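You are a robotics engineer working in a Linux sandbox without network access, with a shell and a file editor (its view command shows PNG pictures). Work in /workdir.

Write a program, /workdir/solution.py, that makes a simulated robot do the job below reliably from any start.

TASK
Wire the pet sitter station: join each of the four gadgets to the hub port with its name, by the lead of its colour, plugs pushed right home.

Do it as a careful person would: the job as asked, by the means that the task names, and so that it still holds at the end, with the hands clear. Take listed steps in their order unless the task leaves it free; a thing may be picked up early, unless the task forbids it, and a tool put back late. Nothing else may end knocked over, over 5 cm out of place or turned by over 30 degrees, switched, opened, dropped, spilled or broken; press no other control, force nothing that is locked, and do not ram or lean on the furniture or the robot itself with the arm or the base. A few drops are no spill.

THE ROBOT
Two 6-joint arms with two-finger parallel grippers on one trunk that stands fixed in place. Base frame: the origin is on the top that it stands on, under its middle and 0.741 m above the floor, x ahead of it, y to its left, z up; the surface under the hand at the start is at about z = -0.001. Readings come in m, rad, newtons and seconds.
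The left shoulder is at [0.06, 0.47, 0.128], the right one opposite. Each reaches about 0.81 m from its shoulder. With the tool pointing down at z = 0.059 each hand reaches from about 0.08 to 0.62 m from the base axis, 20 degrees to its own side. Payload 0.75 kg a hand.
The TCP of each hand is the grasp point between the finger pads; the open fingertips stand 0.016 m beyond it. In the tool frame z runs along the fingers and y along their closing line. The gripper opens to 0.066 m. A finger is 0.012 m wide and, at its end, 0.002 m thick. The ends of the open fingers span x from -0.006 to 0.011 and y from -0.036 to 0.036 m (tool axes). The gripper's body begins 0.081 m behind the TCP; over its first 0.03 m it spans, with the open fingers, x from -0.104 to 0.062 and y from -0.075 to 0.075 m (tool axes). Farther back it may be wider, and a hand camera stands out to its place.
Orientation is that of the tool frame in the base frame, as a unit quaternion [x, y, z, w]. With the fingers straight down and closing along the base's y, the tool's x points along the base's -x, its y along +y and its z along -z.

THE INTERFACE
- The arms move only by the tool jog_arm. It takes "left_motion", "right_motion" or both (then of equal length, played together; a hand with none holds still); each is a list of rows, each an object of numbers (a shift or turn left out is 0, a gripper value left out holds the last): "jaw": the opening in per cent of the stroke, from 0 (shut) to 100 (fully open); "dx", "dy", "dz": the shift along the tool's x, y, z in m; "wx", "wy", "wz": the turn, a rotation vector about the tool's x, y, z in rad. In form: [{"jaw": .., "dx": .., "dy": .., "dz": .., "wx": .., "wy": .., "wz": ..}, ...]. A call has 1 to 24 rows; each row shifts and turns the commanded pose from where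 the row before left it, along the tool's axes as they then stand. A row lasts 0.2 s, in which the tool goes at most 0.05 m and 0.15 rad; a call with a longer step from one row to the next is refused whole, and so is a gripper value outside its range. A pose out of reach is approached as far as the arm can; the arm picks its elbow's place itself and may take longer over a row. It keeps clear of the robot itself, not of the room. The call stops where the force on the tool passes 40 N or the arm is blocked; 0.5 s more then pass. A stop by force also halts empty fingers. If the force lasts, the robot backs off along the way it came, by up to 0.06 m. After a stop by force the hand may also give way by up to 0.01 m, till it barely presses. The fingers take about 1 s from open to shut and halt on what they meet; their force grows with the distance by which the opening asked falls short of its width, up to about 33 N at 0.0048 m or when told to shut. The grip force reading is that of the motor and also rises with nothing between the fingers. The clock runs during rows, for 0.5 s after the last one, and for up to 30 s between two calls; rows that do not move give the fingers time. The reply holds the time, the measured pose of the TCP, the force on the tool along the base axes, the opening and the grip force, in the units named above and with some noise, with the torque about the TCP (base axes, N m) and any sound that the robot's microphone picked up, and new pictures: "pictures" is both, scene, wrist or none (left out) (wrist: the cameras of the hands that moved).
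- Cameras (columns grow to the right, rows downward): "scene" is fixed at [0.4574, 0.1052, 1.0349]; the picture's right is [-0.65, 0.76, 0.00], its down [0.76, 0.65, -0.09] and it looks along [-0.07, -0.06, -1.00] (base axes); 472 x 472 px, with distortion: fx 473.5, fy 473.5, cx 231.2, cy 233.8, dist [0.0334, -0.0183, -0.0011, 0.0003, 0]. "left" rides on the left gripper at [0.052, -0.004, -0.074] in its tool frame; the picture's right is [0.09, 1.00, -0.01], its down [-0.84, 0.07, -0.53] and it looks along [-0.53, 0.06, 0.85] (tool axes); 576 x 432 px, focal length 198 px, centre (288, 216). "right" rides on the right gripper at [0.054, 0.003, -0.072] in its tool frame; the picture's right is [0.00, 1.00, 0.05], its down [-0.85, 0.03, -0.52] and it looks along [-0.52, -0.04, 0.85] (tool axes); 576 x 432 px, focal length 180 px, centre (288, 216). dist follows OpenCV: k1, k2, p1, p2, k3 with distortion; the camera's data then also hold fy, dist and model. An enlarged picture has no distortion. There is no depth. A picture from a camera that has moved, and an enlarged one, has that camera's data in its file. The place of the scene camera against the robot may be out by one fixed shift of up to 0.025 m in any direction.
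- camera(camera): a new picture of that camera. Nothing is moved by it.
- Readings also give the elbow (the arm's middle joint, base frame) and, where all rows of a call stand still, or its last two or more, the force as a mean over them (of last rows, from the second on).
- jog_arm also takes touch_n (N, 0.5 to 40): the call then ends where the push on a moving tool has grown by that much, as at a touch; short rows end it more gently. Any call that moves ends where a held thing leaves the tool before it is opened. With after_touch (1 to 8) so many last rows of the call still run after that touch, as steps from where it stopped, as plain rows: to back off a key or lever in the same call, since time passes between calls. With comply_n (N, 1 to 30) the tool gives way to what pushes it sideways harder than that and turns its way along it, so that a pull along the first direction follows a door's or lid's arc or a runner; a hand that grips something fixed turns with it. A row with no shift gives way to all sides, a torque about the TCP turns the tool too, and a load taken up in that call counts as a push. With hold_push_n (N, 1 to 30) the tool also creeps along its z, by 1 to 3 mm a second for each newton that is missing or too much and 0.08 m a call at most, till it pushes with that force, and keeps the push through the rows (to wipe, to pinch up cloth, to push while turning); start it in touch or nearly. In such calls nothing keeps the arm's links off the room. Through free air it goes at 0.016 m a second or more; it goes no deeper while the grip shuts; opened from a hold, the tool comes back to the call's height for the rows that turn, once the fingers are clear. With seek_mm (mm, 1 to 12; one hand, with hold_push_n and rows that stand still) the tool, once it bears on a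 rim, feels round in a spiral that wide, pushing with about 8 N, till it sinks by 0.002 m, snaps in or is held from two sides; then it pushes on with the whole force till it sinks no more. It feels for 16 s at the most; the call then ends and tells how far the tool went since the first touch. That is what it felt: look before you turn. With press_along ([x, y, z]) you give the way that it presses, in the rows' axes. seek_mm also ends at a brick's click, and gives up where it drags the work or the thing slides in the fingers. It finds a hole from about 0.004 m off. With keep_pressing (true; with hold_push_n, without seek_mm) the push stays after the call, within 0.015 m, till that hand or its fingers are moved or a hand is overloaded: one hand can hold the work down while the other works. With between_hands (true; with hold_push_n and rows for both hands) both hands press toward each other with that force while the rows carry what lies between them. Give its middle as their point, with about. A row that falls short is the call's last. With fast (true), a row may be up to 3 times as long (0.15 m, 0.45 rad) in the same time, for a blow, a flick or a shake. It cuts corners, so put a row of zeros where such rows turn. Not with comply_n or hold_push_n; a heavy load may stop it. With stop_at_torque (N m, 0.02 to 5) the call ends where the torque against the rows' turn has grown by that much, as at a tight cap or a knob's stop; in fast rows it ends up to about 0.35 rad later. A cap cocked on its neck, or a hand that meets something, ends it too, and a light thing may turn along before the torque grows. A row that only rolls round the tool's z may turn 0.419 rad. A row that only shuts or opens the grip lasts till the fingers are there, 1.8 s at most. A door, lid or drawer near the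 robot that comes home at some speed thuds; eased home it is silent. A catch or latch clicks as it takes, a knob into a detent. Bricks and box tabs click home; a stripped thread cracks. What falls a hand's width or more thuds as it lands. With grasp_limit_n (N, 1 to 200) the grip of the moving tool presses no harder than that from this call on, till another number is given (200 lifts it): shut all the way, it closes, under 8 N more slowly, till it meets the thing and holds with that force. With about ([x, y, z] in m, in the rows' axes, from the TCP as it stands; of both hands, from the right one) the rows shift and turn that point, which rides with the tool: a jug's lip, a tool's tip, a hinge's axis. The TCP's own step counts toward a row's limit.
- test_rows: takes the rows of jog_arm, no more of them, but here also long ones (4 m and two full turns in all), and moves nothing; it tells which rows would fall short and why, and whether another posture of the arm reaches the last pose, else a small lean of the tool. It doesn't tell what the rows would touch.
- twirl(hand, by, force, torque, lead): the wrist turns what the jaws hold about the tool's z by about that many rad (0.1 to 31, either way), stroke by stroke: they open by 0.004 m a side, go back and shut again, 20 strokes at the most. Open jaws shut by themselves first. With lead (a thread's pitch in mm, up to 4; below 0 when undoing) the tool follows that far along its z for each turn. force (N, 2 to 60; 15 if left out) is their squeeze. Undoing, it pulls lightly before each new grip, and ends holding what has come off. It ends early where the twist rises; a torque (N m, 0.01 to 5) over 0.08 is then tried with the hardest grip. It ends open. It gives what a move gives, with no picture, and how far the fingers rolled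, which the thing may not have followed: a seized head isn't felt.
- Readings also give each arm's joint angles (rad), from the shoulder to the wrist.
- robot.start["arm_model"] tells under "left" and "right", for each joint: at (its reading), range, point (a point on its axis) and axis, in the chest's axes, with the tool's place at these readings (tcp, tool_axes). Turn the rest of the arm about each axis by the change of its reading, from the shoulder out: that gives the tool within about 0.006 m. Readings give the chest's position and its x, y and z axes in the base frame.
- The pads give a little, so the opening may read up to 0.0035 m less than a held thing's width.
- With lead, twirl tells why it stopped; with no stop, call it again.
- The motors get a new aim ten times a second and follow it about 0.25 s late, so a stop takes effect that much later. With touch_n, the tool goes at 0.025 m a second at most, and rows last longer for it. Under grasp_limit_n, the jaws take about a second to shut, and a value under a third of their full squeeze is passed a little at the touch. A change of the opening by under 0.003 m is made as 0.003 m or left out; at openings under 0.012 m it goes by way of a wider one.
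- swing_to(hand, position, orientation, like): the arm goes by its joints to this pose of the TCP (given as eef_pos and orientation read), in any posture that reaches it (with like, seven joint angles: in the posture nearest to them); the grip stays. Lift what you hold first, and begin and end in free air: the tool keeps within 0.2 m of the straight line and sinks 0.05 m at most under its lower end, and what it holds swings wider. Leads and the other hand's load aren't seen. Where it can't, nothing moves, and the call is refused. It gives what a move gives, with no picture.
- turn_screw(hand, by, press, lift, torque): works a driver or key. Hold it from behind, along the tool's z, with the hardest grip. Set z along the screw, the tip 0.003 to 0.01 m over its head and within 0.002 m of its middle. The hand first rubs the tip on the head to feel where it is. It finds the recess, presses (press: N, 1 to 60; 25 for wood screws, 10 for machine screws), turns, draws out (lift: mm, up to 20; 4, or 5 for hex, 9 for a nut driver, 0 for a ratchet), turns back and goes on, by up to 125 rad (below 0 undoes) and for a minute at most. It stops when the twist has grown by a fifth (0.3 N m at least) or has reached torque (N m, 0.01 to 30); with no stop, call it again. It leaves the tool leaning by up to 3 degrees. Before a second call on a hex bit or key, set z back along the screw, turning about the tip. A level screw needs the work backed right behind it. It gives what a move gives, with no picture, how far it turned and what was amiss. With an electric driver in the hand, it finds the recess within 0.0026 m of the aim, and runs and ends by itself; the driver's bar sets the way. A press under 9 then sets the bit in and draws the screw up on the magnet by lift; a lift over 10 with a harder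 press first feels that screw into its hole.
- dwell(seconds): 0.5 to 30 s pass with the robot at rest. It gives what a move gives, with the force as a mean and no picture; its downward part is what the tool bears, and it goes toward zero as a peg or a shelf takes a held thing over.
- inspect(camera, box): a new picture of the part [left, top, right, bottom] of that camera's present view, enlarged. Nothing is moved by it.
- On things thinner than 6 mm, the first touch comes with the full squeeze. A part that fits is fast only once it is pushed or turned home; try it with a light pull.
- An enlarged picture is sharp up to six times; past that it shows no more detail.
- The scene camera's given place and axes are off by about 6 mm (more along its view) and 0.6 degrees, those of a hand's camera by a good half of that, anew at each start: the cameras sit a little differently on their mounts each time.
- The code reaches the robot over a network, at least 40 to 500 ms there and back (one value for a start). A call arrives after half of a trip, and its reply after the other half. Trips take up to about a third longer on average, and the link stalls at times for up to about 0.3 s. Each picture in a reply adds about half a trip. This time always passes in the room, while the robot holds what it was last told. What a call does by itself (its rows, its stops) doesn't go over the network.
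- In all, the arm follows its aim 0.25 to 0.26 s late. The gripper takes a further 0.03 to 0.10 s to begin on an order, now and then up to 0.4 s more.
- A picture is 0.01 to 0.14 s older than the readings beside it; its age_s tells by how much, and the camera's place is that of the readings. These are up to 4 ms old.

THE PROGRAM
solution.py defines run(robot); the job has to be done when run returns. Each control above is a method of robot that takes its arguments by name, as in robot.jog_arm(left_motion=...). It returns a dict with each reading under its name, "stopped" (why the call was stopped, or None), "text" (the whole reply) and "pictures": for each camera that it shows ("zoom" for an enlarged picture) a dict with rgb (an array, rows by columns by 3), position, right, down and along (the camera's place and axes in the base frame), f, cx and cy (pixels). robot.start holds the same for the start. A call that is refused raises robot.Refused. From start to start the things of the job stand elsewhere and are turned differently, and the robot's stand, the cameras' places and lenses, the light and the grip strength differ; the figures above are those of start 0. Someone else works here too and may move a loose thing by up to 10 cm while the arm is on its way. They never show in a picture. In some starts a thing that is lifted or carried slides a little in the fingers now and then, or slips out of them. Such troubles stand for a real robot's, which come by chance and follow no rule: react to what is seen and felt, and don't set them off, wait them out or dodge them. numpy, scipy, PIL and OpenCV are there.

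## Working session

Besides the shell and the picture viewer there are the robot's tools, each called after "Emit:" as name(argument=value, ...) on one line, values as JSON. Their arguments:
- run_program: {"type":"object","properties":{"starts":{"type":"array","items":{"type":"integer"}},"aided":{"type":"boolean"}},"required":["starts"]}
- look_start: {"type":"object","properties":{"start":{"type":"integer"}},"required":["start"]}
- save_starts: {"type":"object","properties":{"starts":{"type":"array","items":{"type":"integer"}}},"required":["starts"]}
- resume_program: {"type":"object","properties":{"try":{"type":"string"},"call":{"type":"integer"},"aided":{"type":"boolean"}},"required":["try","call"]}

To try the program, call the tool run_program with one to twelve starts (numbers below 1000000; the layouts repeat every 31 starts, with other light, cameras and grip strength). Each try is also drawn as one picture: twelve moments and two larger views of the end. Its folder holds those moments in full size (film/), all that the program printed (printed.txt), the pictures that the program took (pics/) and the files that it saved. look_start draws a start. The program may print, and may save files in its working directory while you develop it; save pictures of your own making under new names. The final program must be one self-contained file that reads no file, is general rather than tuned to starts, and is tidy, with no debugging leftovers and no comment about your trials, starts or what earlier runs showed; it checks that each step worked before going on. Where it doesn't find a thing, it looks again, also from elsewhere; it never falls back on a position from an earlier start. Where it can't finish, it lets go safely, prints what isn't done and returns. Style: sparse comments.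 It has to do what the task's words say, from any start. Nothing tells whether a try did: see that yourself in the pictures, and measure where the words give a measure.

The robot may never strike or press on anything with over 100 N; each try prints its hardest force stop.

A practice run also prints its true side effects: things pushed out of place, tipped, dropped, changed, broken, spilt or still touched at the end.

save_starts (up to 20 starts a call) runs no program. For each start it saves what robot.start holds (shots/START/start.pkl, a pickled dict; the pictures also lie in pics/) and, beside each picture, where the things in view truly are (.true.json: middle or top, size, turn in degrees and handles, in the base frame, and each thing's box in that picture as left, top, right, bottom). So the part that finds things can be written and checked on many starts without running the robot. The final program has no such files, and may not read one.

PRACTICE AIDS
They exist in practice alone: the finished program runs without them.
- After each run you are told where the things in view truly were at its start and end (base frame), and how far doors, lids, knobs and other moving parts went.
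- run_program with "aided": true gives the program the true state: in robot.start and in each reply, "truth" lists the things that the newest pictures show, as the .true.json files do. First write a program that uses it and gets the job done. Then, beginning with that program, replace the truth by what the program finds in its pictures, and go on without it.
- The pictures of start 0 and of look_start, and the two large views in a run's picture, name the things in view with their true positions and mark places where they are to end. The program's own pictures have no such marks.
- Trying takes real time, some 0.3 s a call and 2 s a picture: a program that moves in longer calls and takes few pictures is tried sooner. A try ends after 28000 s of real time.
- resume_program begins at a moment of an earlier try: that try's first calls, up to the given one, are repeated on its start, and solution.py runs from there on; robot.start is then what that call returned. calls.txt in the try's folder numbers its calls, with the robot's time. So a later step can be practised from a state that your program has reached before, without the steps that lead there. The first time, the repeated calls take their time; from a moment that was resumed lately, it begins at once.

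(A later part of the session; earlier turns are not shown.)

View /workdir/v/m.png

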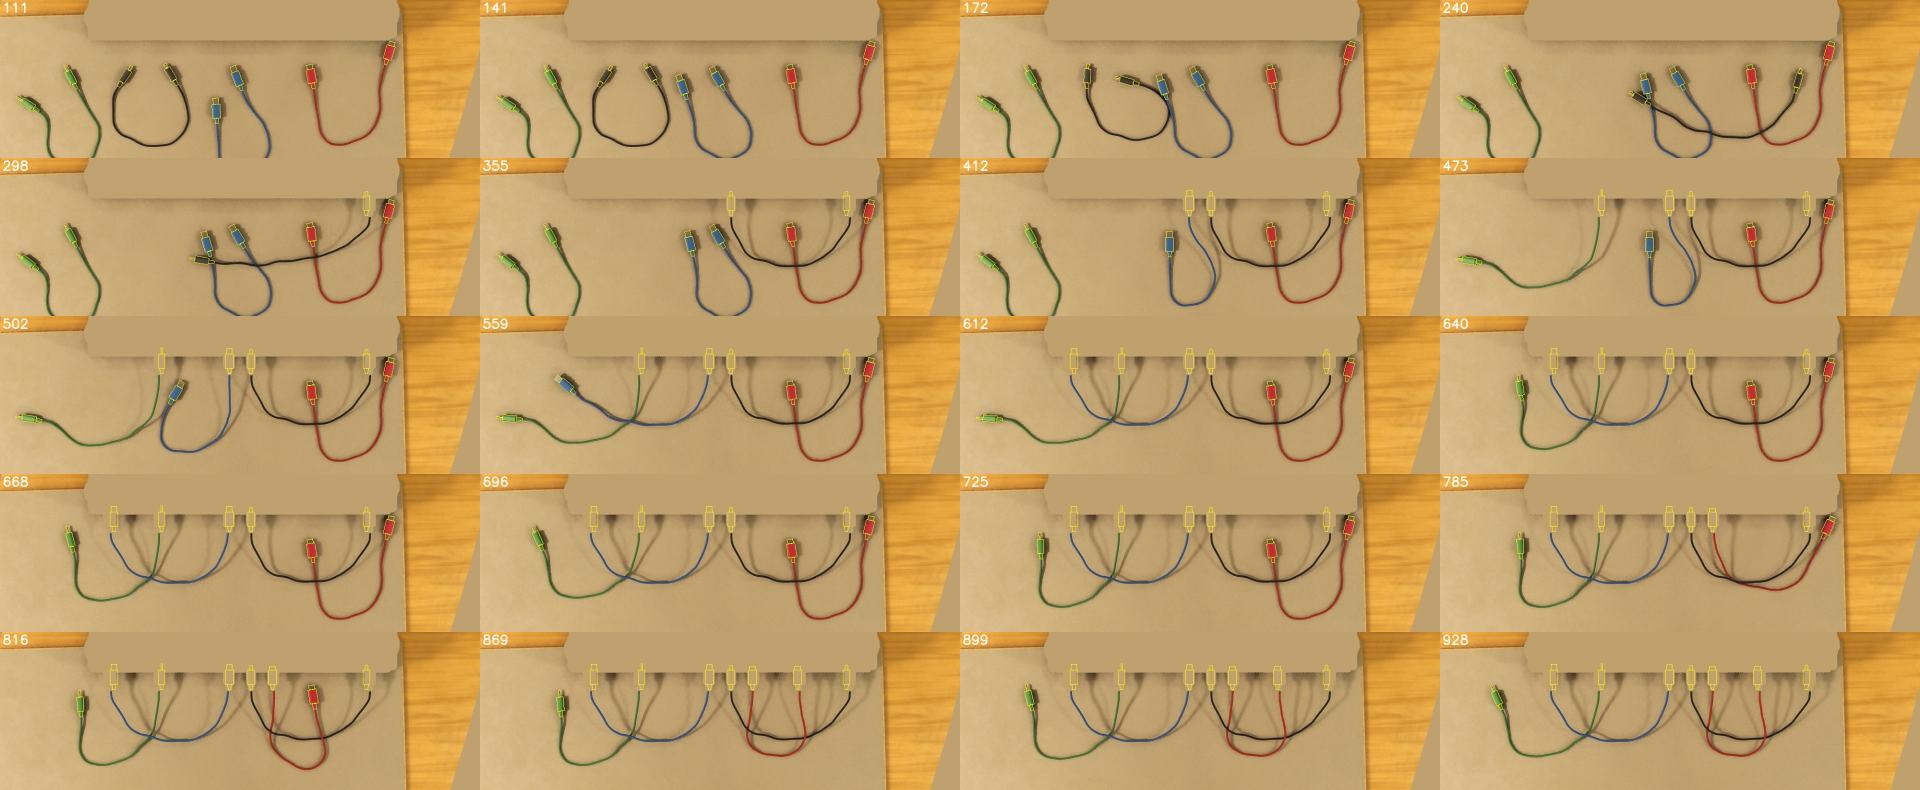

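```bash
cd /workdir && ls && wc -l p/*.py && cat p/1geo.py p/2model.py
```

```text
a1.py
a10.py
a11.py
a12.py
a13.py
a14.py
a15.py
a16.py
a17.py
a18.py
a19.py
a2.py
a20.py
a21.py
a22.py
a23.py
a24.py
a3.py
a4.py
a5.py
a6.py
a7.py
a8.py
a9.py
bear.pkl
camfit.pkl
e.py
ed.py
faces.pkl
glyph.pkl
lb
lg
mk
mont.py
old
p
pics
rs.py
runs
shots
show.py
solution.py
src
start0
sv.py
u2.py
util.py
v
x3.py
x4.py
  121 p/1geo.py
  129 p/2model.py
  238 p/3vision.py
  218 p/4scene.py
  189 p/5hand.py
  334 p/6plan.py
  351 p/7job.py
   33 p/rec.py
   70 p/x1.py
    9 p/x2.py
 1692 total
"""Wire the pet sitter station: each gadget to the hub port of its name, by the lead of its colour."""
import itertools
from collections import Counter, namedtuple
from contextlib import suppress

import cv2
import numpy as np
from numpy.linalg import inv, norm
from scipy.spatial import cKDTree
from scipy.spatial.transform import Rotation

MM = 0.001
DEG = np.pi / 180


# ---------------------------------------------------------------- poses (4 x 4, single or stacked)

def shift(x=0.0, y=0.0, z=0.0):
    p = np.stack(np.broadcast_arrays(x, y, z), -1)
    T = np.tile(np.eye(4), p.shape[:-1] + (1, 1))
    T[..., :3, 3] = p
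    return T


def turn(axis, angle):
    T = np.tile(np.eye(4), np.shape(angle) + (1, 1))
    i, j = {'x': (1, 2), 'y': (2, 0), 'z': (0, 1)}[axis]
    T[..., i, i] = T[..., j, j] = np.cos(angle)
    T[..., j, i] = np.sin(angle)
    T[..., i, j] = -np.sin(angle)
    return T


def spin(vector):
    T = np.eye(4)
    T[:3, :3] = cv2.Rodrigues(np.asarray(vector, float))[0]
    return T


def rotvec(T):
    return Rotation.from_matrix(T[..., :3, :3]).as_rotvec()


def yaw_of(T):
    return np.arctan2(T[..., 1, 0], T[..., 0, 0])


def apply(T, points):
    moved = np.asarray(points) @ np.swapaxes(T[..., :3, :3], -1, -2)
    return moved + (T[:3, 3] if T.ndim == 2 else T[..., None, :3, 3])


def nudge(T, x, pivot=np.zeros(3)):
    D = spin(x[3:6])
    D[:3, 3] = x[:3] + pivot - D[:3, :3] @ pivot
    return T @ D


def blend(A, B, t):
    T = A @ spin(t * rotvec(inv(A) @ B))
    T[:3, 3] += t * (B[:3, 3] - A[:3, 3])
    return T


def combinations(*axes):
    return [a.ravel() for a in np.meshgrid(*axes, indexing='ij')]


# ---------------------------------------------------------------- arm kinematics

SIDE = {'left': -1, 'right': 1}
UPPER_ARM, FOREARM, HAND, BEND = 0.3059, 0.3, 0.1997, 0.196
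STRETCH = 0.601
LOW = np.array([-3.03, -1.75, BEND + 0.1, -3.03, 0.15, -3.035])
HIGH = np.array([3.03, 1.21, 3.05, 3.03, 2.18, 3.035])


def shoulder(side):
    return np.array([0.06, -0.47 * side, 0.128])


def links(side, q):
    base = shift(*shoulder(side)) @ turn('z', side * q[..., 0])
    elbow = base @ turn('y', q[..., 1] + BEND) @ shift(z=UPPER_ARM)
    wrist = elbow @ turn('y', q[..., 2] - BEND) @ shift(z=FOREARM)
    roll = turn('z', side * q[..., 3]) @ turn('y', q[..., 4]) @ turn('z', side * q[..., 5])
    return base, elbow, wrist, wrist @ roll @ shift(z=HAND)


def forward(side, q):
    return links(side, q)[-1]


def to_wrist(side, T):
    return T[..., :3, 3] - HAND * T[..., :3, 2] - shoulder(side)


def joints(side, T):
    w = to_wrist(side, T)
    waist = np.arctan2(w[..., 1], w[..., 0])
    bend = np.arccos(np.clip(((w * w).sum(-1) - UPPER_ARM ** 2 - FOREARM ** 2) / (2 * UPPER_ARM * FOREARM), -1, 1))
    lift = np.arctan2(norm(w[..., :2], axis=-1), w[..., 2])
    lift = lift - np.arctan2(FOREARM * np.sin(bend), UPPER_ARM + FOREARM * np.cos(bend))
    M = turn('y', -lift - bend) @ turn('z', -waist) @ T
    return np.stack([side * waist, lift - BEND, bend + BEND, side * np.arctan2(M[..., 1, 2], M[..., 0, 2]),
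                     np.arccos(np.clip(M[..., 2, 2], -1, 1)), side * np.arctan2(M[..., 2, 1], -M[..., 2, 0])], -1)


def jacobian(side, q):
    return (forward(side, q + 1e-5 * np.eye(6)) - forward(side, q))[:, :3, 3].T / 1e-5


def within_reach(side, T):
    """T, leaning toward the shoulder as little as the arm's length allows."""
    for _ in range(200):
        w = to_wrist(side, T)
        if norm(w) <= STRETCH and joints(side, T)[1] < HIGH[1] - 0.01:
            break
        axis = T[:3, :3].T @ np.cross(T[:3, 2], w)
        T = T @ spin(0.005 * axis / norm(axis))
    return T


# ---------------------------------------------------------------- shapes, in mm at nominal size
# Station frame: x out of the ported face, y along it from the hub's middle, z up from the board.
# Plug frame: x from the front of the body toward the cable, y across its width.

COLOURS = ('green', 'black', 'blue', 'red')
PORTS = [('blue', -270), ('green', -168), ('green', -69), ('blue', -23),
         ('black', 23), ('red', 69), ('red', 165), ('black', 270)]
PORT_Z, BAR_Z, LABEL_Z = 39.8, 23.5, 59.6
HOLE = {'green': (4.6,), 'black': (6.6,), 'blue': (13.2, 9.2), 'red': (13.3, 5.7)}
TIP = {'green': (3.5,), 'black': (5.5,), 'blue': (12, 8), 'red': (12, 4.5)}
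TIP_LENGTH = {'green': 14, 'black': 10, 'blue': 13, 'red': 9}
CABLE_LENGTH = 355
WIDTH = {'green': 14, 'black': 14, 'blue': 17, 'red': 18}
LABEL = {'green': ('SPEAKER', 5.5, (-16.82, -11.42, -6.04, -0.67, 5.33, 10.76, 16.26)),
         'black': ('TREATS', 6.65, (-16.54, -9.84, -2.99, 3.68, 9.58, 15.83)),
         'blue': ('CAMERA', 6.05, (-16.3, -9.9, -3.0, 3.62, 9.9, 16.07)),
         'red': ('LASER', 7.77, (-15.87, -8.47, -0.55, 7.23, 15.13))}
FONT = {
    'A': [(-12, 100, -49, 0, -28, 0, -19, 26, 19, 26, 28, 0, 49, 0, 12, 100), (0, 84, 14, 41, -14, 41)],
    'C': [(-15, 101, -30, 93, -42, 78, -47, 51, -42, 25, -28, 7, -8, -2, 15, -2, 35, 7, 47, 25, 31, 32, 21, 18, 4, 13,
           -14, 18, -26, 37, -25, 67, -14, 83, 3, 88, 18, 84, 28, 71, 46, 77, 35, 93, 12, 102)],
    'E': [(-41, 100, -41, 0, 41, 0, 41, 16, -20, 16, -20, 43, 33, 43, 33, 58, -20, 58, -20, 84, 38, 84, 38, 100)],
    'K': [(-45, 100, -45, 0, -25, 0, -25, 36, -12, 46, 22, 0, 46, 0, 2, 57, 42, 100, 19, 100, -25, 55, -25, 100)],
    'L': [(-37, 100, -37, 0, 37, 0, 37, 16, -17, 16, -17, 100)],
    'M': [(-51, 100, -51, 0, -33, 0, -33, 80, -8, 0, 8, 0, 33, 80, 33, 0, 51, 0, 51, 100, 23, 100, 0, 24, -23, 100)],
    'P': [(-41, 100, -41, 0, -21, 0, -21, 35, 17, 37, 33, 47, 41, 66, 38, 83, 28, 94, 11, 100),
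          (-21, 85, 13, 84, 21, 74, 20, 60, 9, 51, -21, 51)],
    'R': [(-45, 100, -45, 0, -25, 0, -25, 38, 0, 38, 23, 0, 46, 0, 19, 42, 36, 53, 42, 72, 34, 91, 12, 100),
          (-25, 84, 14, 83, 21, 75, 21, 63, 11, 54, -25, 54)],
    'S': [(-22, 98, -38, 84, -36, 61, -23, 50, 16, 39, 24, 28, 15, 15, -12, 15, -24, 29, -43, 25, -33, 7, -13, -1,
           13, -1, 35, 8, 43, 30, 33, 51, -14, 65, -20, 75, -11, 85, 13, 85, 21, 74, 40, 78, 31, 95, 4, 102)],
    'T': [(-43, 100, -43, 84, -10, 84, -10, 0, 10, 0, 10, 84, 43, 84, 43, 100)]}


def box(xs, ys, zs):
    return np.array(list(itertools.product(xs, ys, zs)), float)


def section(size):
    """Anticlockwise outline of a circle (diameter,) or a rectangle (width, height)."""
    if len(size) == 2:
        return np.array([(-1, -1), (1, -1), (1, 1), (-1, 1)]) * size / 2
    a = np.arange(24) * np.pi / 12
    return np.c_[np.cos(a), np.sin(a)] * size[0] / 2


def rounded(width, height, radius):
    a = (np.arange(20) + 0.5) * np.pi / 10
    ring = np.c_[np.cos(a), np.sin(a)]
    return radius * ring + np.sign(ring) * (np.array([width, height]) / 2 - radius)


def loft(axis, *rings):
    return np.vstack([np.insert(ring, axis, at, 1) for at, ring in rings])


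def plug_parts(colour, scale):
    """Body, boot and tip, each as the corners of a convex solid."""
    body, tip = rounded(WIDTH[colour] - 0.15, 13.85, 2.5), section(TIP[colour])
    parts = [loft(0, (0, body), (30, body)), loft(0, (30, section((8.4,))), (42, section((5.4,)))),
             loft(0, (0, tip), (-TIP_LENGTH[colour], tip))]
    return [part * MM * scale for part in parts]


def port_marks(colour, y, scale, lettering=True):
    """Outlines of the hole, the colour bar and the name, with the ink on their left."""
    shapes = [section(HOLE[colour]) + (y, PORT_Z), section((28, 4)) + (y, BAR_Z)]
    word, height, middles = LABEL[colour]
    for letter, middle in zip(word, middles if lettering else ()):
        shapes += [(np.reshape(s, (-1, 2)) - (0, 50)) * height / 100 + (y + middle, LABEL_Z) for s in FONT[letter]]
    return [loft(0, (0, shape)) * MM * scale for shape in shapes]


def finger_parts(opening):
    """Both blades, then both roots, in the tool frame."""
    blade = [(8.4, .3, 15.6), (-1.2, .3, 15.6), (8.4, 1.8, 15.6), (-1.2, 1.8, 15.6),
             (-25.4, 6.75, -50), (18.65, 26.9, -38), (18.65, 6.75, -38)]
    root = [(18, 6, -38), (18, 27, -38), (27, 7, -47), (27, 29, -47), (31, 8, -57), (31, 29, -57),
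            (22, 8, -66), (22, 29, -66), (-25.4, 6.75, -50), (-29, 7.5, -62), (-20, 8, -85), (-20, 29, -85)]
    return [(np.array(part) * MM + (0, opening / 2, 0)) * (1, sign, 1) for part in (blade, root) for sign in (1, -1)]


# middle x, middle y, depth, width, bottom, top, radius of the upright edges, colour
SOLIDS = [(-44.7, 0, 89.4, 636, 0, 15, 3, (90, 55, 30)),
          (-32, -270, 64, 64, 15, 72, 4, (200, 190, 180)),
          (-36, -168, 72, 72, 15, 116, 4, (130, 120, 115)),
          (-40, 0, 80, 190, 15, 70, 4, (205, 195, 180)),
          (-32, 165, 64, 64, 15, 72, 4, (190, 170, 140)),
          (-42, 270, 84, 84, 15, 76, 4, (95, 140, 115)),
          (-32, -270, 50, 50, 72, 118, 25, (205, 195, 185)),
          (-32, 165, 42, 42, 72, 106, 21, (50, 45, 42)),
          (-42, 270, 70, 70, 76, 118, 35, (150, 100, 55))]
BOARD_SIZE, BOARD_COLOUR = (342, 864), (165, 140, 108)
# lower and upper corners, in the tool frame: slide rail, camera, bracket, wrist
HOUSING = [((-40, -75, -112), (18, 75, -83)), ((35, -25, -120), (72, 25, -72)),
           ((-120, -28, -140), (-65, 28, -94)), ((-65, -35, -190), (35, 35, -112))]


def station_parts(scale):
    return [loft(2, *[(z, rounded(depth, width, radius) + (x, y)) for z in (bottom, top)]) * MM * scale
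            for x, y, depth, width, bottom, top, radius, _ in SOLIDS]


def edge_points(corners, count):
    return np.vstack([np.linspace(a, b, count) for a, b in itertools.combinations(corners, 2)])


def blade_points(opening):
    edges = [(0, 6), (1, 4), (2, 5), (3, 5)]
    along = np.array([0, 0.1, 0.2, 0.3, 0.42, 0.55, 0.7, 0.85, 1, 1.2])[:, None]
    return np.vstack([b[i] + along * (b[j] - b[i]) for b in finger_parts(opening)[:2] for i, j in edges])


def housing_points():
    return np.unique(np.vstack([edge_points(box(*zip(*part)), 3) for part in HOUSING]), axis=0) * MM


def station_distance(points, scale):
    """Distance of points in the station frame from the station; below zero inside it."""
    x, y, z = np.moveaxis(points.astype(np.float32) / np.float32(MM * scale), -1, 0)
    nearest = np.inf
    for cx, cy, depth, width, _, top, radius, _ in SOLIDS:
        a, b = abs(x - cx) - depth / 2 + radius, abs(y - cy) - width / 2 + radius
        a = np.hypot(np.maximum(a, 0), np.maximum(b, 0)) + np.minimum(np.maximum(a, b), 0) - radius
        b = z - top
        nearest = np.minimum(nearest, np.hypot(np.maximum(a, 0), np.maximum(b, 0)) + np.minimum(np.maximum(a, b), 0))
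    return nearest * MM * scale
```

```bash
cd /workdir && cat p/6plan.py
```

```text
# ---------------------------------------------------------------- what to do next, with which hand and grip

# A plug goes to its port, or first to a spot: out of another lead's way, or to where a hand can take it on.
# Poses are in the station frame; take and leave are small turns of the grip about the plug.
Step = namedtuple('Step', 'port colour plug hand grip take leave spot')


def grip(pitch, reverse):
    """The tool in the plug's frame. Pitch leans it toward the tip; unless reversed, its camera looks at the tip."""
    pinch = shift(np.interp(pitch, (0, 0.3), (0.022, 0.026)), 0, -0.003)
    return pinch @ turn('y', -pitch) @ turn('x', np.pi) @ turn('z', np.pi * reverse) @ shift(-0.0036, 0, -0.0156)


def levelled(plug):
    return shift(*apply(plug, (0.021, 0, 0))) @ turn('z', yaw_of(plug)) @ shift(-0.021)


def ramp(value, free, limit):
    """A cost that grows from 0 at free to 1 at the limit, and on from there."""
    return np.maximum((value - free) / (limit - free), 0) ** 2


def mate_of(index):
    return next(other for other, port in enumerate(PORTS) if port[0] == PORTS[index][0] and other != index)


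def spans_others(index):
    return abs(mate_of(index) - index) > 1


def gap_to(points, others):
    """How near each set of others comes to any of the points, seen from above."""
    if not len(points):
        return np.ones(others.shape[:-2])
    return cKDTree(points[:, :2]).query(others[..., :2])[0].min(-1)


def body_of(plugs):
    return apply(plugs, box((-0.003, 0.012, 0.026), (0,), (0,)))


def way(start, end):
    return np.linspace(start, end, 50, axis=-2)


class Planner:
    # The two long leads have to cross, so they go first, and the one that passes over the other is finished first.
    ORDER = (7, 4, 3, 1, 0, 2, 5, 6)
    PITCH, REVERSE = combinations(np.arange(-36, 37, 4) * DEG, (False, True))
    GRIPS = grip(PITCH, REVERSE)
    ROLL, YAW = np.array([(roll, 0) for roll in (0, -10, 10, -18, 18)] + [(0, yaw) for yaw in (-10, 10, -20, 20, -30, 30)]).T * DEG
    LEANS = shift(0.023) @ turn('z', YAW) @ turn('x', ROLL) @ shift(-0.023)
    RELAY = 3.0

    def __init__(self, scene, hands):
        self.scene, self.hands = scene, hands
        self.filled = scene.filled
        self.setbacks, self.relays, self.shoves = [], Counter(), Counter()
        self.plugs, self.queue = {}, []

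    def crowding(self, tools, opening):
        """Cost of how near the hand comes to the station, the board and the plugs that are in."""
        def gap(points):
            points = apply(tools, points).astype(np.float32)
            nearest = station_distance(points, self.scene.scale)
            for index in self.filled:
                beyond = abs(points - self.scene.port(index)[:3, 3] * (0, 1, 0)) - (0.045, 0.008, 0.046)
                nearest = np.minimum(nearest, beyond.max(-1))
            return nearest.min(-1), points[..., 2].min(-1)
        return 3 * ramp(gap(blade_points(opening))[0], 0.008, 0) + 3 * ramp(np.minimum(*gap(housing_points())), 0.02, 0.003)

    def effort(self, hand, tools, rolls=(-np.pi, np.pi)):
        """Cost of how near the arm comes to its limits."""
        readings = hand.reading_for(self.scene.station @ tools)
        q = joints(hand.side, readings)
        stretch = norm(to_wrist(hand.side, readings), axis=-1)
        margin = (np.minimum(q - LOW, HIGH - q) * (1, 4, 4, 1, 1, 0.6)).min(-1)
        able = (stretch < STRETCH + 0.004) & (margin > 0.04) & (q[..., 5] > rolls[0]) & (q[..., 5] < rolls[1])
        return np.where(able, 1.5 * ramp(stretch, 0.575, STRETCH) + 2 * ramp(margin, 0.2, 0.04), np.inf)

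    def on_board(self, hand, plugs):
        """For plugs lying there, the cost of each grip and the lean that goes with it."""
        leans = slice(None if len(plugs) == 1 else 7)
        tools = plugs[:, None, None] @ (self.LEANS[leans, None] @ self.GRIPS)
        cost = self.effort(hand, tools, (np.where(self.REVERSE, -2, -np.pi), np.where(self.REVERSE, np.pi, 0.2)))
        cost += (ramp(abs(self.ROLL), 0, 8 * DEG) + ramp(abs(self.YAW), 0, 12 * DEG))[leans, None]
        cost += ramp(abs(self.PITCH + 4 * DEG), 0, 35 * DEG) + 0.5 * self.REVERSE
        cameras = apply(tools[:, 0], [hand.mount[:3, 3]])[:, :, 0] + (0, 0, 0.04)
        sight = station_distance(np.linspace(cameras, plugs[:, None, :3, 3], 8)[:6], self.scene.scale).min(0)
        cost += 4 * np.minimum(ramp(sight, 0.008, -0.004), 1)[:, None]
        if len(plugs) > 1:
            cost[cost > cost.min(1, keepdims=True)] = np.inf
        able = np.isfinite(cost)
        if able.any():
            cost[able] += np.concatenate([self.crowding(part, 0.034) for part in np.array_split(tools[able], able.sum() // 500 + 1)])
        return cost.min(1), self.LEANS[cost.argmin(1)]

    def at_port(self, hand, index):
        """The same for pushing a plug into this port. Only a round tip allows much of a lean."""
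        colour = PORTS[index][0]
        rolls = np.linspace(-1, 1, 13) * (30 if len(TIP[colour]) == 1 else 4) * DEG
        home = self.scene.port(index) @ turn('x', rolls)[:, None] @ self.GRIPS
        cost = self.effort(hand, shift((TIP_LENGTH[colour] + 12) * MM) @ home, (-np.pi, 0.2))
        cost += self.effort(hand, home) + self.crowding(home, 0.022) + ramp(abs(rolls), 0, rolls[-1])[:, None]
        cost[:, self.REVERSE] = np.inf
        return cost.min(0), turn('x', rolls[cost.argmin(0)])

    def working_place(self):
        """Where the station has to stand, near where it is, for the arms to reach all its ports well."""
        station, options = self.scene.station, []
        for x, y in [(0, 0)] + [(-0.03, y) for y in np.arange(-0.075, 0.091, 0.015)]:
            self.scene.station, cost = station @ shift(x, y), 3 * bool(x) + bool(y) + 50 * abs(y)
            for index in range(1, 6):
                below = shift(0.05, self.scene.port(index)[1, 3], 0.007)[None]
                cost += min(30, *[(self.at_port(hand, index)[0] + 0.3 * np.minimum(self.on_board(hand, below)[0], 15)).min()
                                  for hand in self.hands])
            options.append((cost, self.scene.station))
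        self.scene.station = station
        say('#places', [round(float(o[0])) for o in options])  #DBG
        return min(options, key=lambda option: option[0])[1]

    def litter(self, colour):
        """Points of the other leads."""
        return np.vstack([points for other, points in self.scene.cables.items() if other != colour])

    def assign(self):
        """Give each loose plug its port, and put these ports in order."""
        self.plugs = {}
        for colour in COLOURS:
            ports = [index for index in self.ORDER if PORTS[index][0] == colour and index not in self.filled]
            plugs = list(self.scene.loose[colour])
            if len(plugs) == 1:
                ports.sort(key=lambda index: abs(self.scene.port(index)[1, 3] - plugs[0][1, 3]))
            elif plugs and spans_others(ports[0]):
                ports.sort()
                plugs.sort(key=lambda plug: plug[1, 3])
            else:
                plugs.sort(key=lambda plug: abs(self.scene.port(ports[0])[1, 3] - plug[1, 3]))
            self.plugs.update(zip(ports, plugs))
        failures = Counter(step.port for step in self.setbacks)
        self.queue = sorted(self.plugs, key=lambda index: (failures[index] // 3, self.ORDER.index(index)))

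    def course(self, index):
        """Where the cable will run once this port is filled."""
        port, mate = self.scene.port(index), mate_of(index)
        end = self.plugs[mate] if mate in self.queue[self.queue.index(index):] else self.scene.port(mate)
        span = end[1, 3] - port[1, 3]
        if abs(span) > 0.3:
            end = shift(0.122, port[1, 3] + 0.34 * np.sign(span)) @ turn('z', -80 * DEG * np.sign(span))
        t = np.linspace(0, 1, 60)[:, None]
        for reach in np.arange(0.05, 0.3, 0.005):
            a, b, d, c = [apply(T, (0.042 + x, 0, 0))[:2] for T in (port, end) for x in (0, reach)]
            curve = (1 - t) ** 3 * a + 3 * t * (1 - t) * ((1 - t) * b + t * c) + t ** 3 * d
            if norm(np.diff(curve, axis=0), axis=1).sum() > CABLE_LENGTH * MM:
                break
        return np.vstack([np.linspace(port[:2, 3], a, 8), curve])

    def in_the_way(self, plugs, index, earlier):
        """From 0 to 1, how far plugs bound for index would be covered or shut in by the lead in the earlier port."""
        course, body = self.course(earlier), body_of(plugs)
        risk = ramp(gap_to(course[:16], body), 0.042, 0.025)
        if earlier != mate_of(index):
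            risk += ramp(gap_to(course, body), 0.03, 0.012)
            if spans_others(index) and spans_others(earlier):
                risk += gap_to(course, way(body[..., 2, :], body_of(self.scene.port(index))[2])) < 0.008
        return np.minimum(risk, 1)

    def spots(self, plug, index):
        """Places to lay a plug down on its way to the port, and the cost of each."""
        colour, port, mate = PORTS[index][0], self.scene.port(index), mate_of(index)
        before = self.queue[:self.queue.index(index)]
        low, high = sorted((plug[1, 3], port[1, 3]))
        x, y, yaw = combinations((0.03, 0.042, 0.055, 0.07, 0.09, 0.11, 0.13),
                                 np.arange(max(low - 0.12, -0.38), min(high + 0.12, 0.38), 0.012), np.arange(-80, 81, 20) * DEG)
        spots = shift(x, y, 7 * MM * self.scene.scale) @ turn('z', yaw)
        body, here = body_of(spots), body_of(plug)[2]
        cost = 3 * (np.hypot(x - plug[0, 3], y - plug[1, 3]) + 1.1 * np.hypot(x - 0.05, y - port[1, 3])) + ramp(x, 0.045, 0.025)
        cost += 4 * ramp(gap_to(self.litter(colour), body), 0.03, 0.012)
        for other in set(COLOURS) - {colour}:
            crossed = gap_to(self.scene.cables[other], way(here, body[:, 2])) < 0.005
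            cost += crossed * (4 if any(PORTS[earlier][0] == other for earlier in before) else 0.5)
        anchor = np.array([0.2, here[1], 0])
        if mate in self.filled:
            anchor[1] = self.scene.port(mate)[1, 3]
            cost += 3 * ramp(np.hypot(x, y - anchor[1]), 0.27, 0.33) + 4 * ramp(abs(body[:, 2, 1] - anchor[1]), 0.045, 0.025)
            beside = anchor[1]
        else:
            beside = body_of(self.plugs[mate])[2, 1] if mate in self.plugs else 1
            for other, lying in self.plugs.items():
                if other != index:
                    cost += 4 * np.minimum(ramp(gap_to(body_of(lying), way(body[:, 2], anchor)), 0.035, 0.015), 1)
        cost += 6 * np.minimum(ramp((body[:, 2, 1] - beside) * np.sign(here[1] - beside), 0.045, 0.028), 1)
        bend = abs(yaw - np.arctan2(anchor[1] - y, anchor[0] - x))
        cost += bend ** 2 + 2 * ramp(bend, 45 * DEG, 80 * DEG)
        for rank, earlier in enumerate(before):
            cost += (self.RELAY if rank else 15) * self.in_the_way(spots, index, earlier)
        best = cost.argsort()[:800]
        return spots[best], cost[best]

    def route(self, index, aside=False):
        """The cheapest way to bring a plug into its port, if aside by way of a spot: its cost and first step."""
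        colour, plug = PORTS[index][0], self.plugs[index]
        takes = {hand: [part[0] for part in self.on_board(hand, plug[None])] for hand in self.hands}
        ports = {hand: self.at_port(hand, index) for hand in self.hands}
        for failed in self.setbacks:
            if failed.port == index:
                takes[failed.hand][0] += 1.0 * (norm(rotvec(inv(failed.grip) @ self.GRIPS), axis=1) < 5 * DEG)
        options = [(np.inf, None)]
        for hand in () if aside else self.hands:
            g = (takes[hand][0] + ports[hand][0]).argmin()
            options.append((takes[hand][0][g] + ports[hand][0][g],
                            Step(index, colour, plug, hand, self.GRIPS[g], takes[hand][1][g], ports[hand][1][g], None)))
        floor = min(takes[hand][0].min() for hand in self.hands) + min(ports[hand][0].min() for hand in self.hands)
        reluctance = 2 * max(self.relays[index] - 1, 0)
        if min(cost for cost, _ in options) > floor + self.RELAY + reluctance:
            spots, spot_cost = self.spots(plug, index)
            tables = {hand: self.on_board(hand, spots) for hand in self.hands}
            rest = np.full(len(spots), np.inf)
            for _ in range(3):
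                onward = {hand: np.minimum(ports[hand][0], (tables[hand][0] + rest[:, None]).min(0)) for hand in self.hands}
                ahead = self.RELAY + np.min([(tables[hand][0] + onward[hand]).min(1) for hand in self.hands], 0)
                rest = ahead + (1 if aside else spot_cost)
            for hand in self.hands:
                total = takes[hand][0] + tables[hand][0] + (ahead + spot_cost)[:, None] + reluctance
                s, g = np.unravel_index(total.argmin(), total.shape)
                options.append((total[s, g], Step(index, colour, plug, hand, self.GRIPS[g], takes[hand][1][g],
                                                  tables[hand][1][s, g], spots[s])))
        say('#route', index, aside, [round(float(o[0]), 1) for o in options[1:]])  #DBG
        return min(options, key=lambda option: option[0])

    def make_room(self):
        """A step that takes a plug out of the way of the next lead, if one has to go and can."""
        def trouble(plug, index):
            return [self.in_the_way(plug, index, earlier) for earlier in self.queue[:self.queue.index(index)]] or [0]

        for index in self.queue[1:]:
            if trouble(self.plugs[index], index)[0] > 0.5:
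                mate, y = mate_of(index), self.plugs[index][1, 3]
                mate_leads = mate in self.queue[1:] and (self.plugs[mate][1, 3] - y) * (self.scene.port(index)[1, 3] - y) > 0
                for moved in (index, mate, index)[:3 if mate_leads else 1]:
                    step = self.route(moved, aside=True)[1] if self.relays[moved] < 4 else None
                    if step is None:
                        continue
                    before, after = trouble(step.plug, moved), trouble(step.spot, moved)
                    passes = mate_leads and moved == index and gap_to(
                        way(step.plug[:2, 3], step.spot[:2, 3]) * (0, 1), body_of(self.plugs[mate]) * (0, 1, 0)) < 0.025
                    if not passes and (after[0] < 0.5 if moved == index else sum(after) < sum(before) - 0.3):
                        return step
        return None

    def next_step(self):
        self.assign()
        for _ in self.plugs:
            step = self.make_room() or self.route(self.queue[0])[1]
            if step:
                self.relays[step.port] += step.spot is not None
                return step
            self.queue.append(self.queue.pop(0))
        return None

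    def resting_place(self, step, plug):
        """The step that lays the held plug down near where it is."""
        spots, cost = self.spots(plug, step.port)
        efforts, leans = self.on_board(step.hand, spots)
        g = abs(self.GRIPS - step.grip).sum((1, 2)).argmin()
        s = (cost + np.minimum(efforts[:, g], 1e3)).argmin()
        return step._replace(spot=spots[s], leave=leans[s, g])

    def clear_height(self, start, goal):
        """The least height of the TCP at which a plug can be carried from one tool pose to the other."""
        low, high = sorted((start[1, 3], goal[1, 3]))
        over_leads = any(low - 0.015 < self.scene.port(index)[1, 3] < high + 0.015 for index in self.filled)
        tools = np.array([blend(start, goal, t) for t in np.linspace(0, 1, 25)])
        for height in np.arange(0.095 if over_leads else 0.055, 0.17, 0.015):
            tools[:, 2, 3] = height
            if self.crowding(tools, 0.02).max() < 0.5:
                break
        return height

    def way_in(self, plug, colour, grasp):
        """Where along the plug, and how wide open, the fingers come down clear of other leads."""
        half = WIDTH[colour] * MM * self.scene.scale / 2
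        own, foreign = [apply(inv(plug), np.c_[points, np.zeros(len(points))])
                        for points in (self.scene.cables[colour], self.litter(colour))]
        options = []
        for along in np.array([0, -10, -20, -32, 16, 26, 38]) * MM:
            body = half if along <= 0 else 0.004
            x, y, _ = np.vstack([foreign, own[abs(own[:, 1]) > body + 0.005]]).T
            crowding = self.crowding(plug @ shift(along) @ grasp, 0.03)
            for gap in (0.009, 0.006, 0.004):
                count = np.sum((abs(x - 0.023 - along) < 0.008) & (abs(y) < body + gap + 0.005))
                options.append((0.2 * min(count, 20) + 30 * abs(along) + 100 * (0.009 - gap) + crowding, along, 2 * (body + gap)))
        _, along, across = min(options)
        askew = np.arcsin(abs(grasp[0, 1]))
        return along, across / np.cos(askew) + 0.008 * np.tan(askew)

    def hold(self, hand, pusher, index):
        """Where this hand's shut fingers press the station down while its partner, at pusher, pushes a plug in."""
        tops = [(-32, -168, 116), (-38, 270, 118)] + [(-32, y, 70) for y in range(-70, 71, 20)]
        k, lean, bearing, roll = combinations(range(len(tops)), np.arange(15, 56, 10) * DEG,
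                                              hand.side * np.array([30, 60, 90]) * DEG, np.arange(12) * 30 * DEG)
        points = np.array(tops)[k] * MM * self.scene.scale
        tools = shift(*points.T) @ turn('z', bearing) @ turn('y', np.pi - lean) @ turn('z', roll) @ shift(-0.0036, 0, -0.0156)
        cost = self.effort(hand, tools) + self.crowding(shift(z=0.009) @ tools, 0)
        cost += 3 * ramp(norm(to_wrist(hand.side, self.scene.station @ tools), axis=1), 0.54, STRETCH)
        shape = np.vstack([blade_points(0.03), housing_points()])
        ways = np.array([(0, hand.side * np.cos(a), np.sin(a)) for a in np.arange(-20, 51, 10) * DEG]).T
        swept = apply(np.stack([pusher, shift(z=0.06) @ pusher]), shape).reshape(-1, 3)
        apart = ((swept @ ways).min(0) - (apply(tools, shape) @ ways).max(1)).max(1)
        cost += 4 * ramp(apart, 0.05, 0.015) + 8 * abs(points[:, 1] - self.scene.port(index)[1, 3]) + ramp(lean, 0, 45 * DEG)
        b = cost.argmin()  #DBG
        say('#hold', tops[k[b]], np.round(np.array([lean[b], bearing[b], roll[b]]) / DEG), 'apart %.3f cost %.1f' % (apart[b], cost[b]))  #DBG
        return tools[cost.argmin()]

    def shove(self, place, tolerance):
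        """The next push that brings the station toward a place, if it needs one: length, hand, tool's pose and way."""
        # Lengthwise pushes are the hardest, so they are made while the station stands nearest.
        sides = [(0, -296, 28, 180), (0, 302, 28, 180), (-76, -318, 9, 90), (-72, 312, 28, -90), (-64, -270, 28, 0), (-84, 270, 28, 0)]
        for side in sides:
            touch = shift(*np.array(side[:3]) * MM * self.scene.scale) @ turn('z', side[3] * DEG)
            length = (inv(self.scene.station @ touch) @ place @ touch)[0, 3]
            if length > tolerance and self.shoves[side] < 4:
                break
        else:
            return None
        self.shoves[side] += 1
        hand = self.hands[int(touch[1, 3] < 0)]
        lean, roll = combinations(np.array([25, 35, 45]) * DEG, np.arange(12) * 30 * DEG)
        tools = touch @ turn('y', np.pi - lean) @ turn('z', roll) @ shift(-0.0036, 0, -0.0156)
        cost = self.crowding(shift(*-0.012 * touch[:3, 0]) @ tools, 0) + lean + 2 * abs(np.sin(roll))
        cost += sum(self.effort(hand, shift(*along * touch[:3, 0]) @ tools) for along in (-0.025, length + 0.03))
        return length, hand, tools[cost.argmin()], touch[:3, 0]
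```

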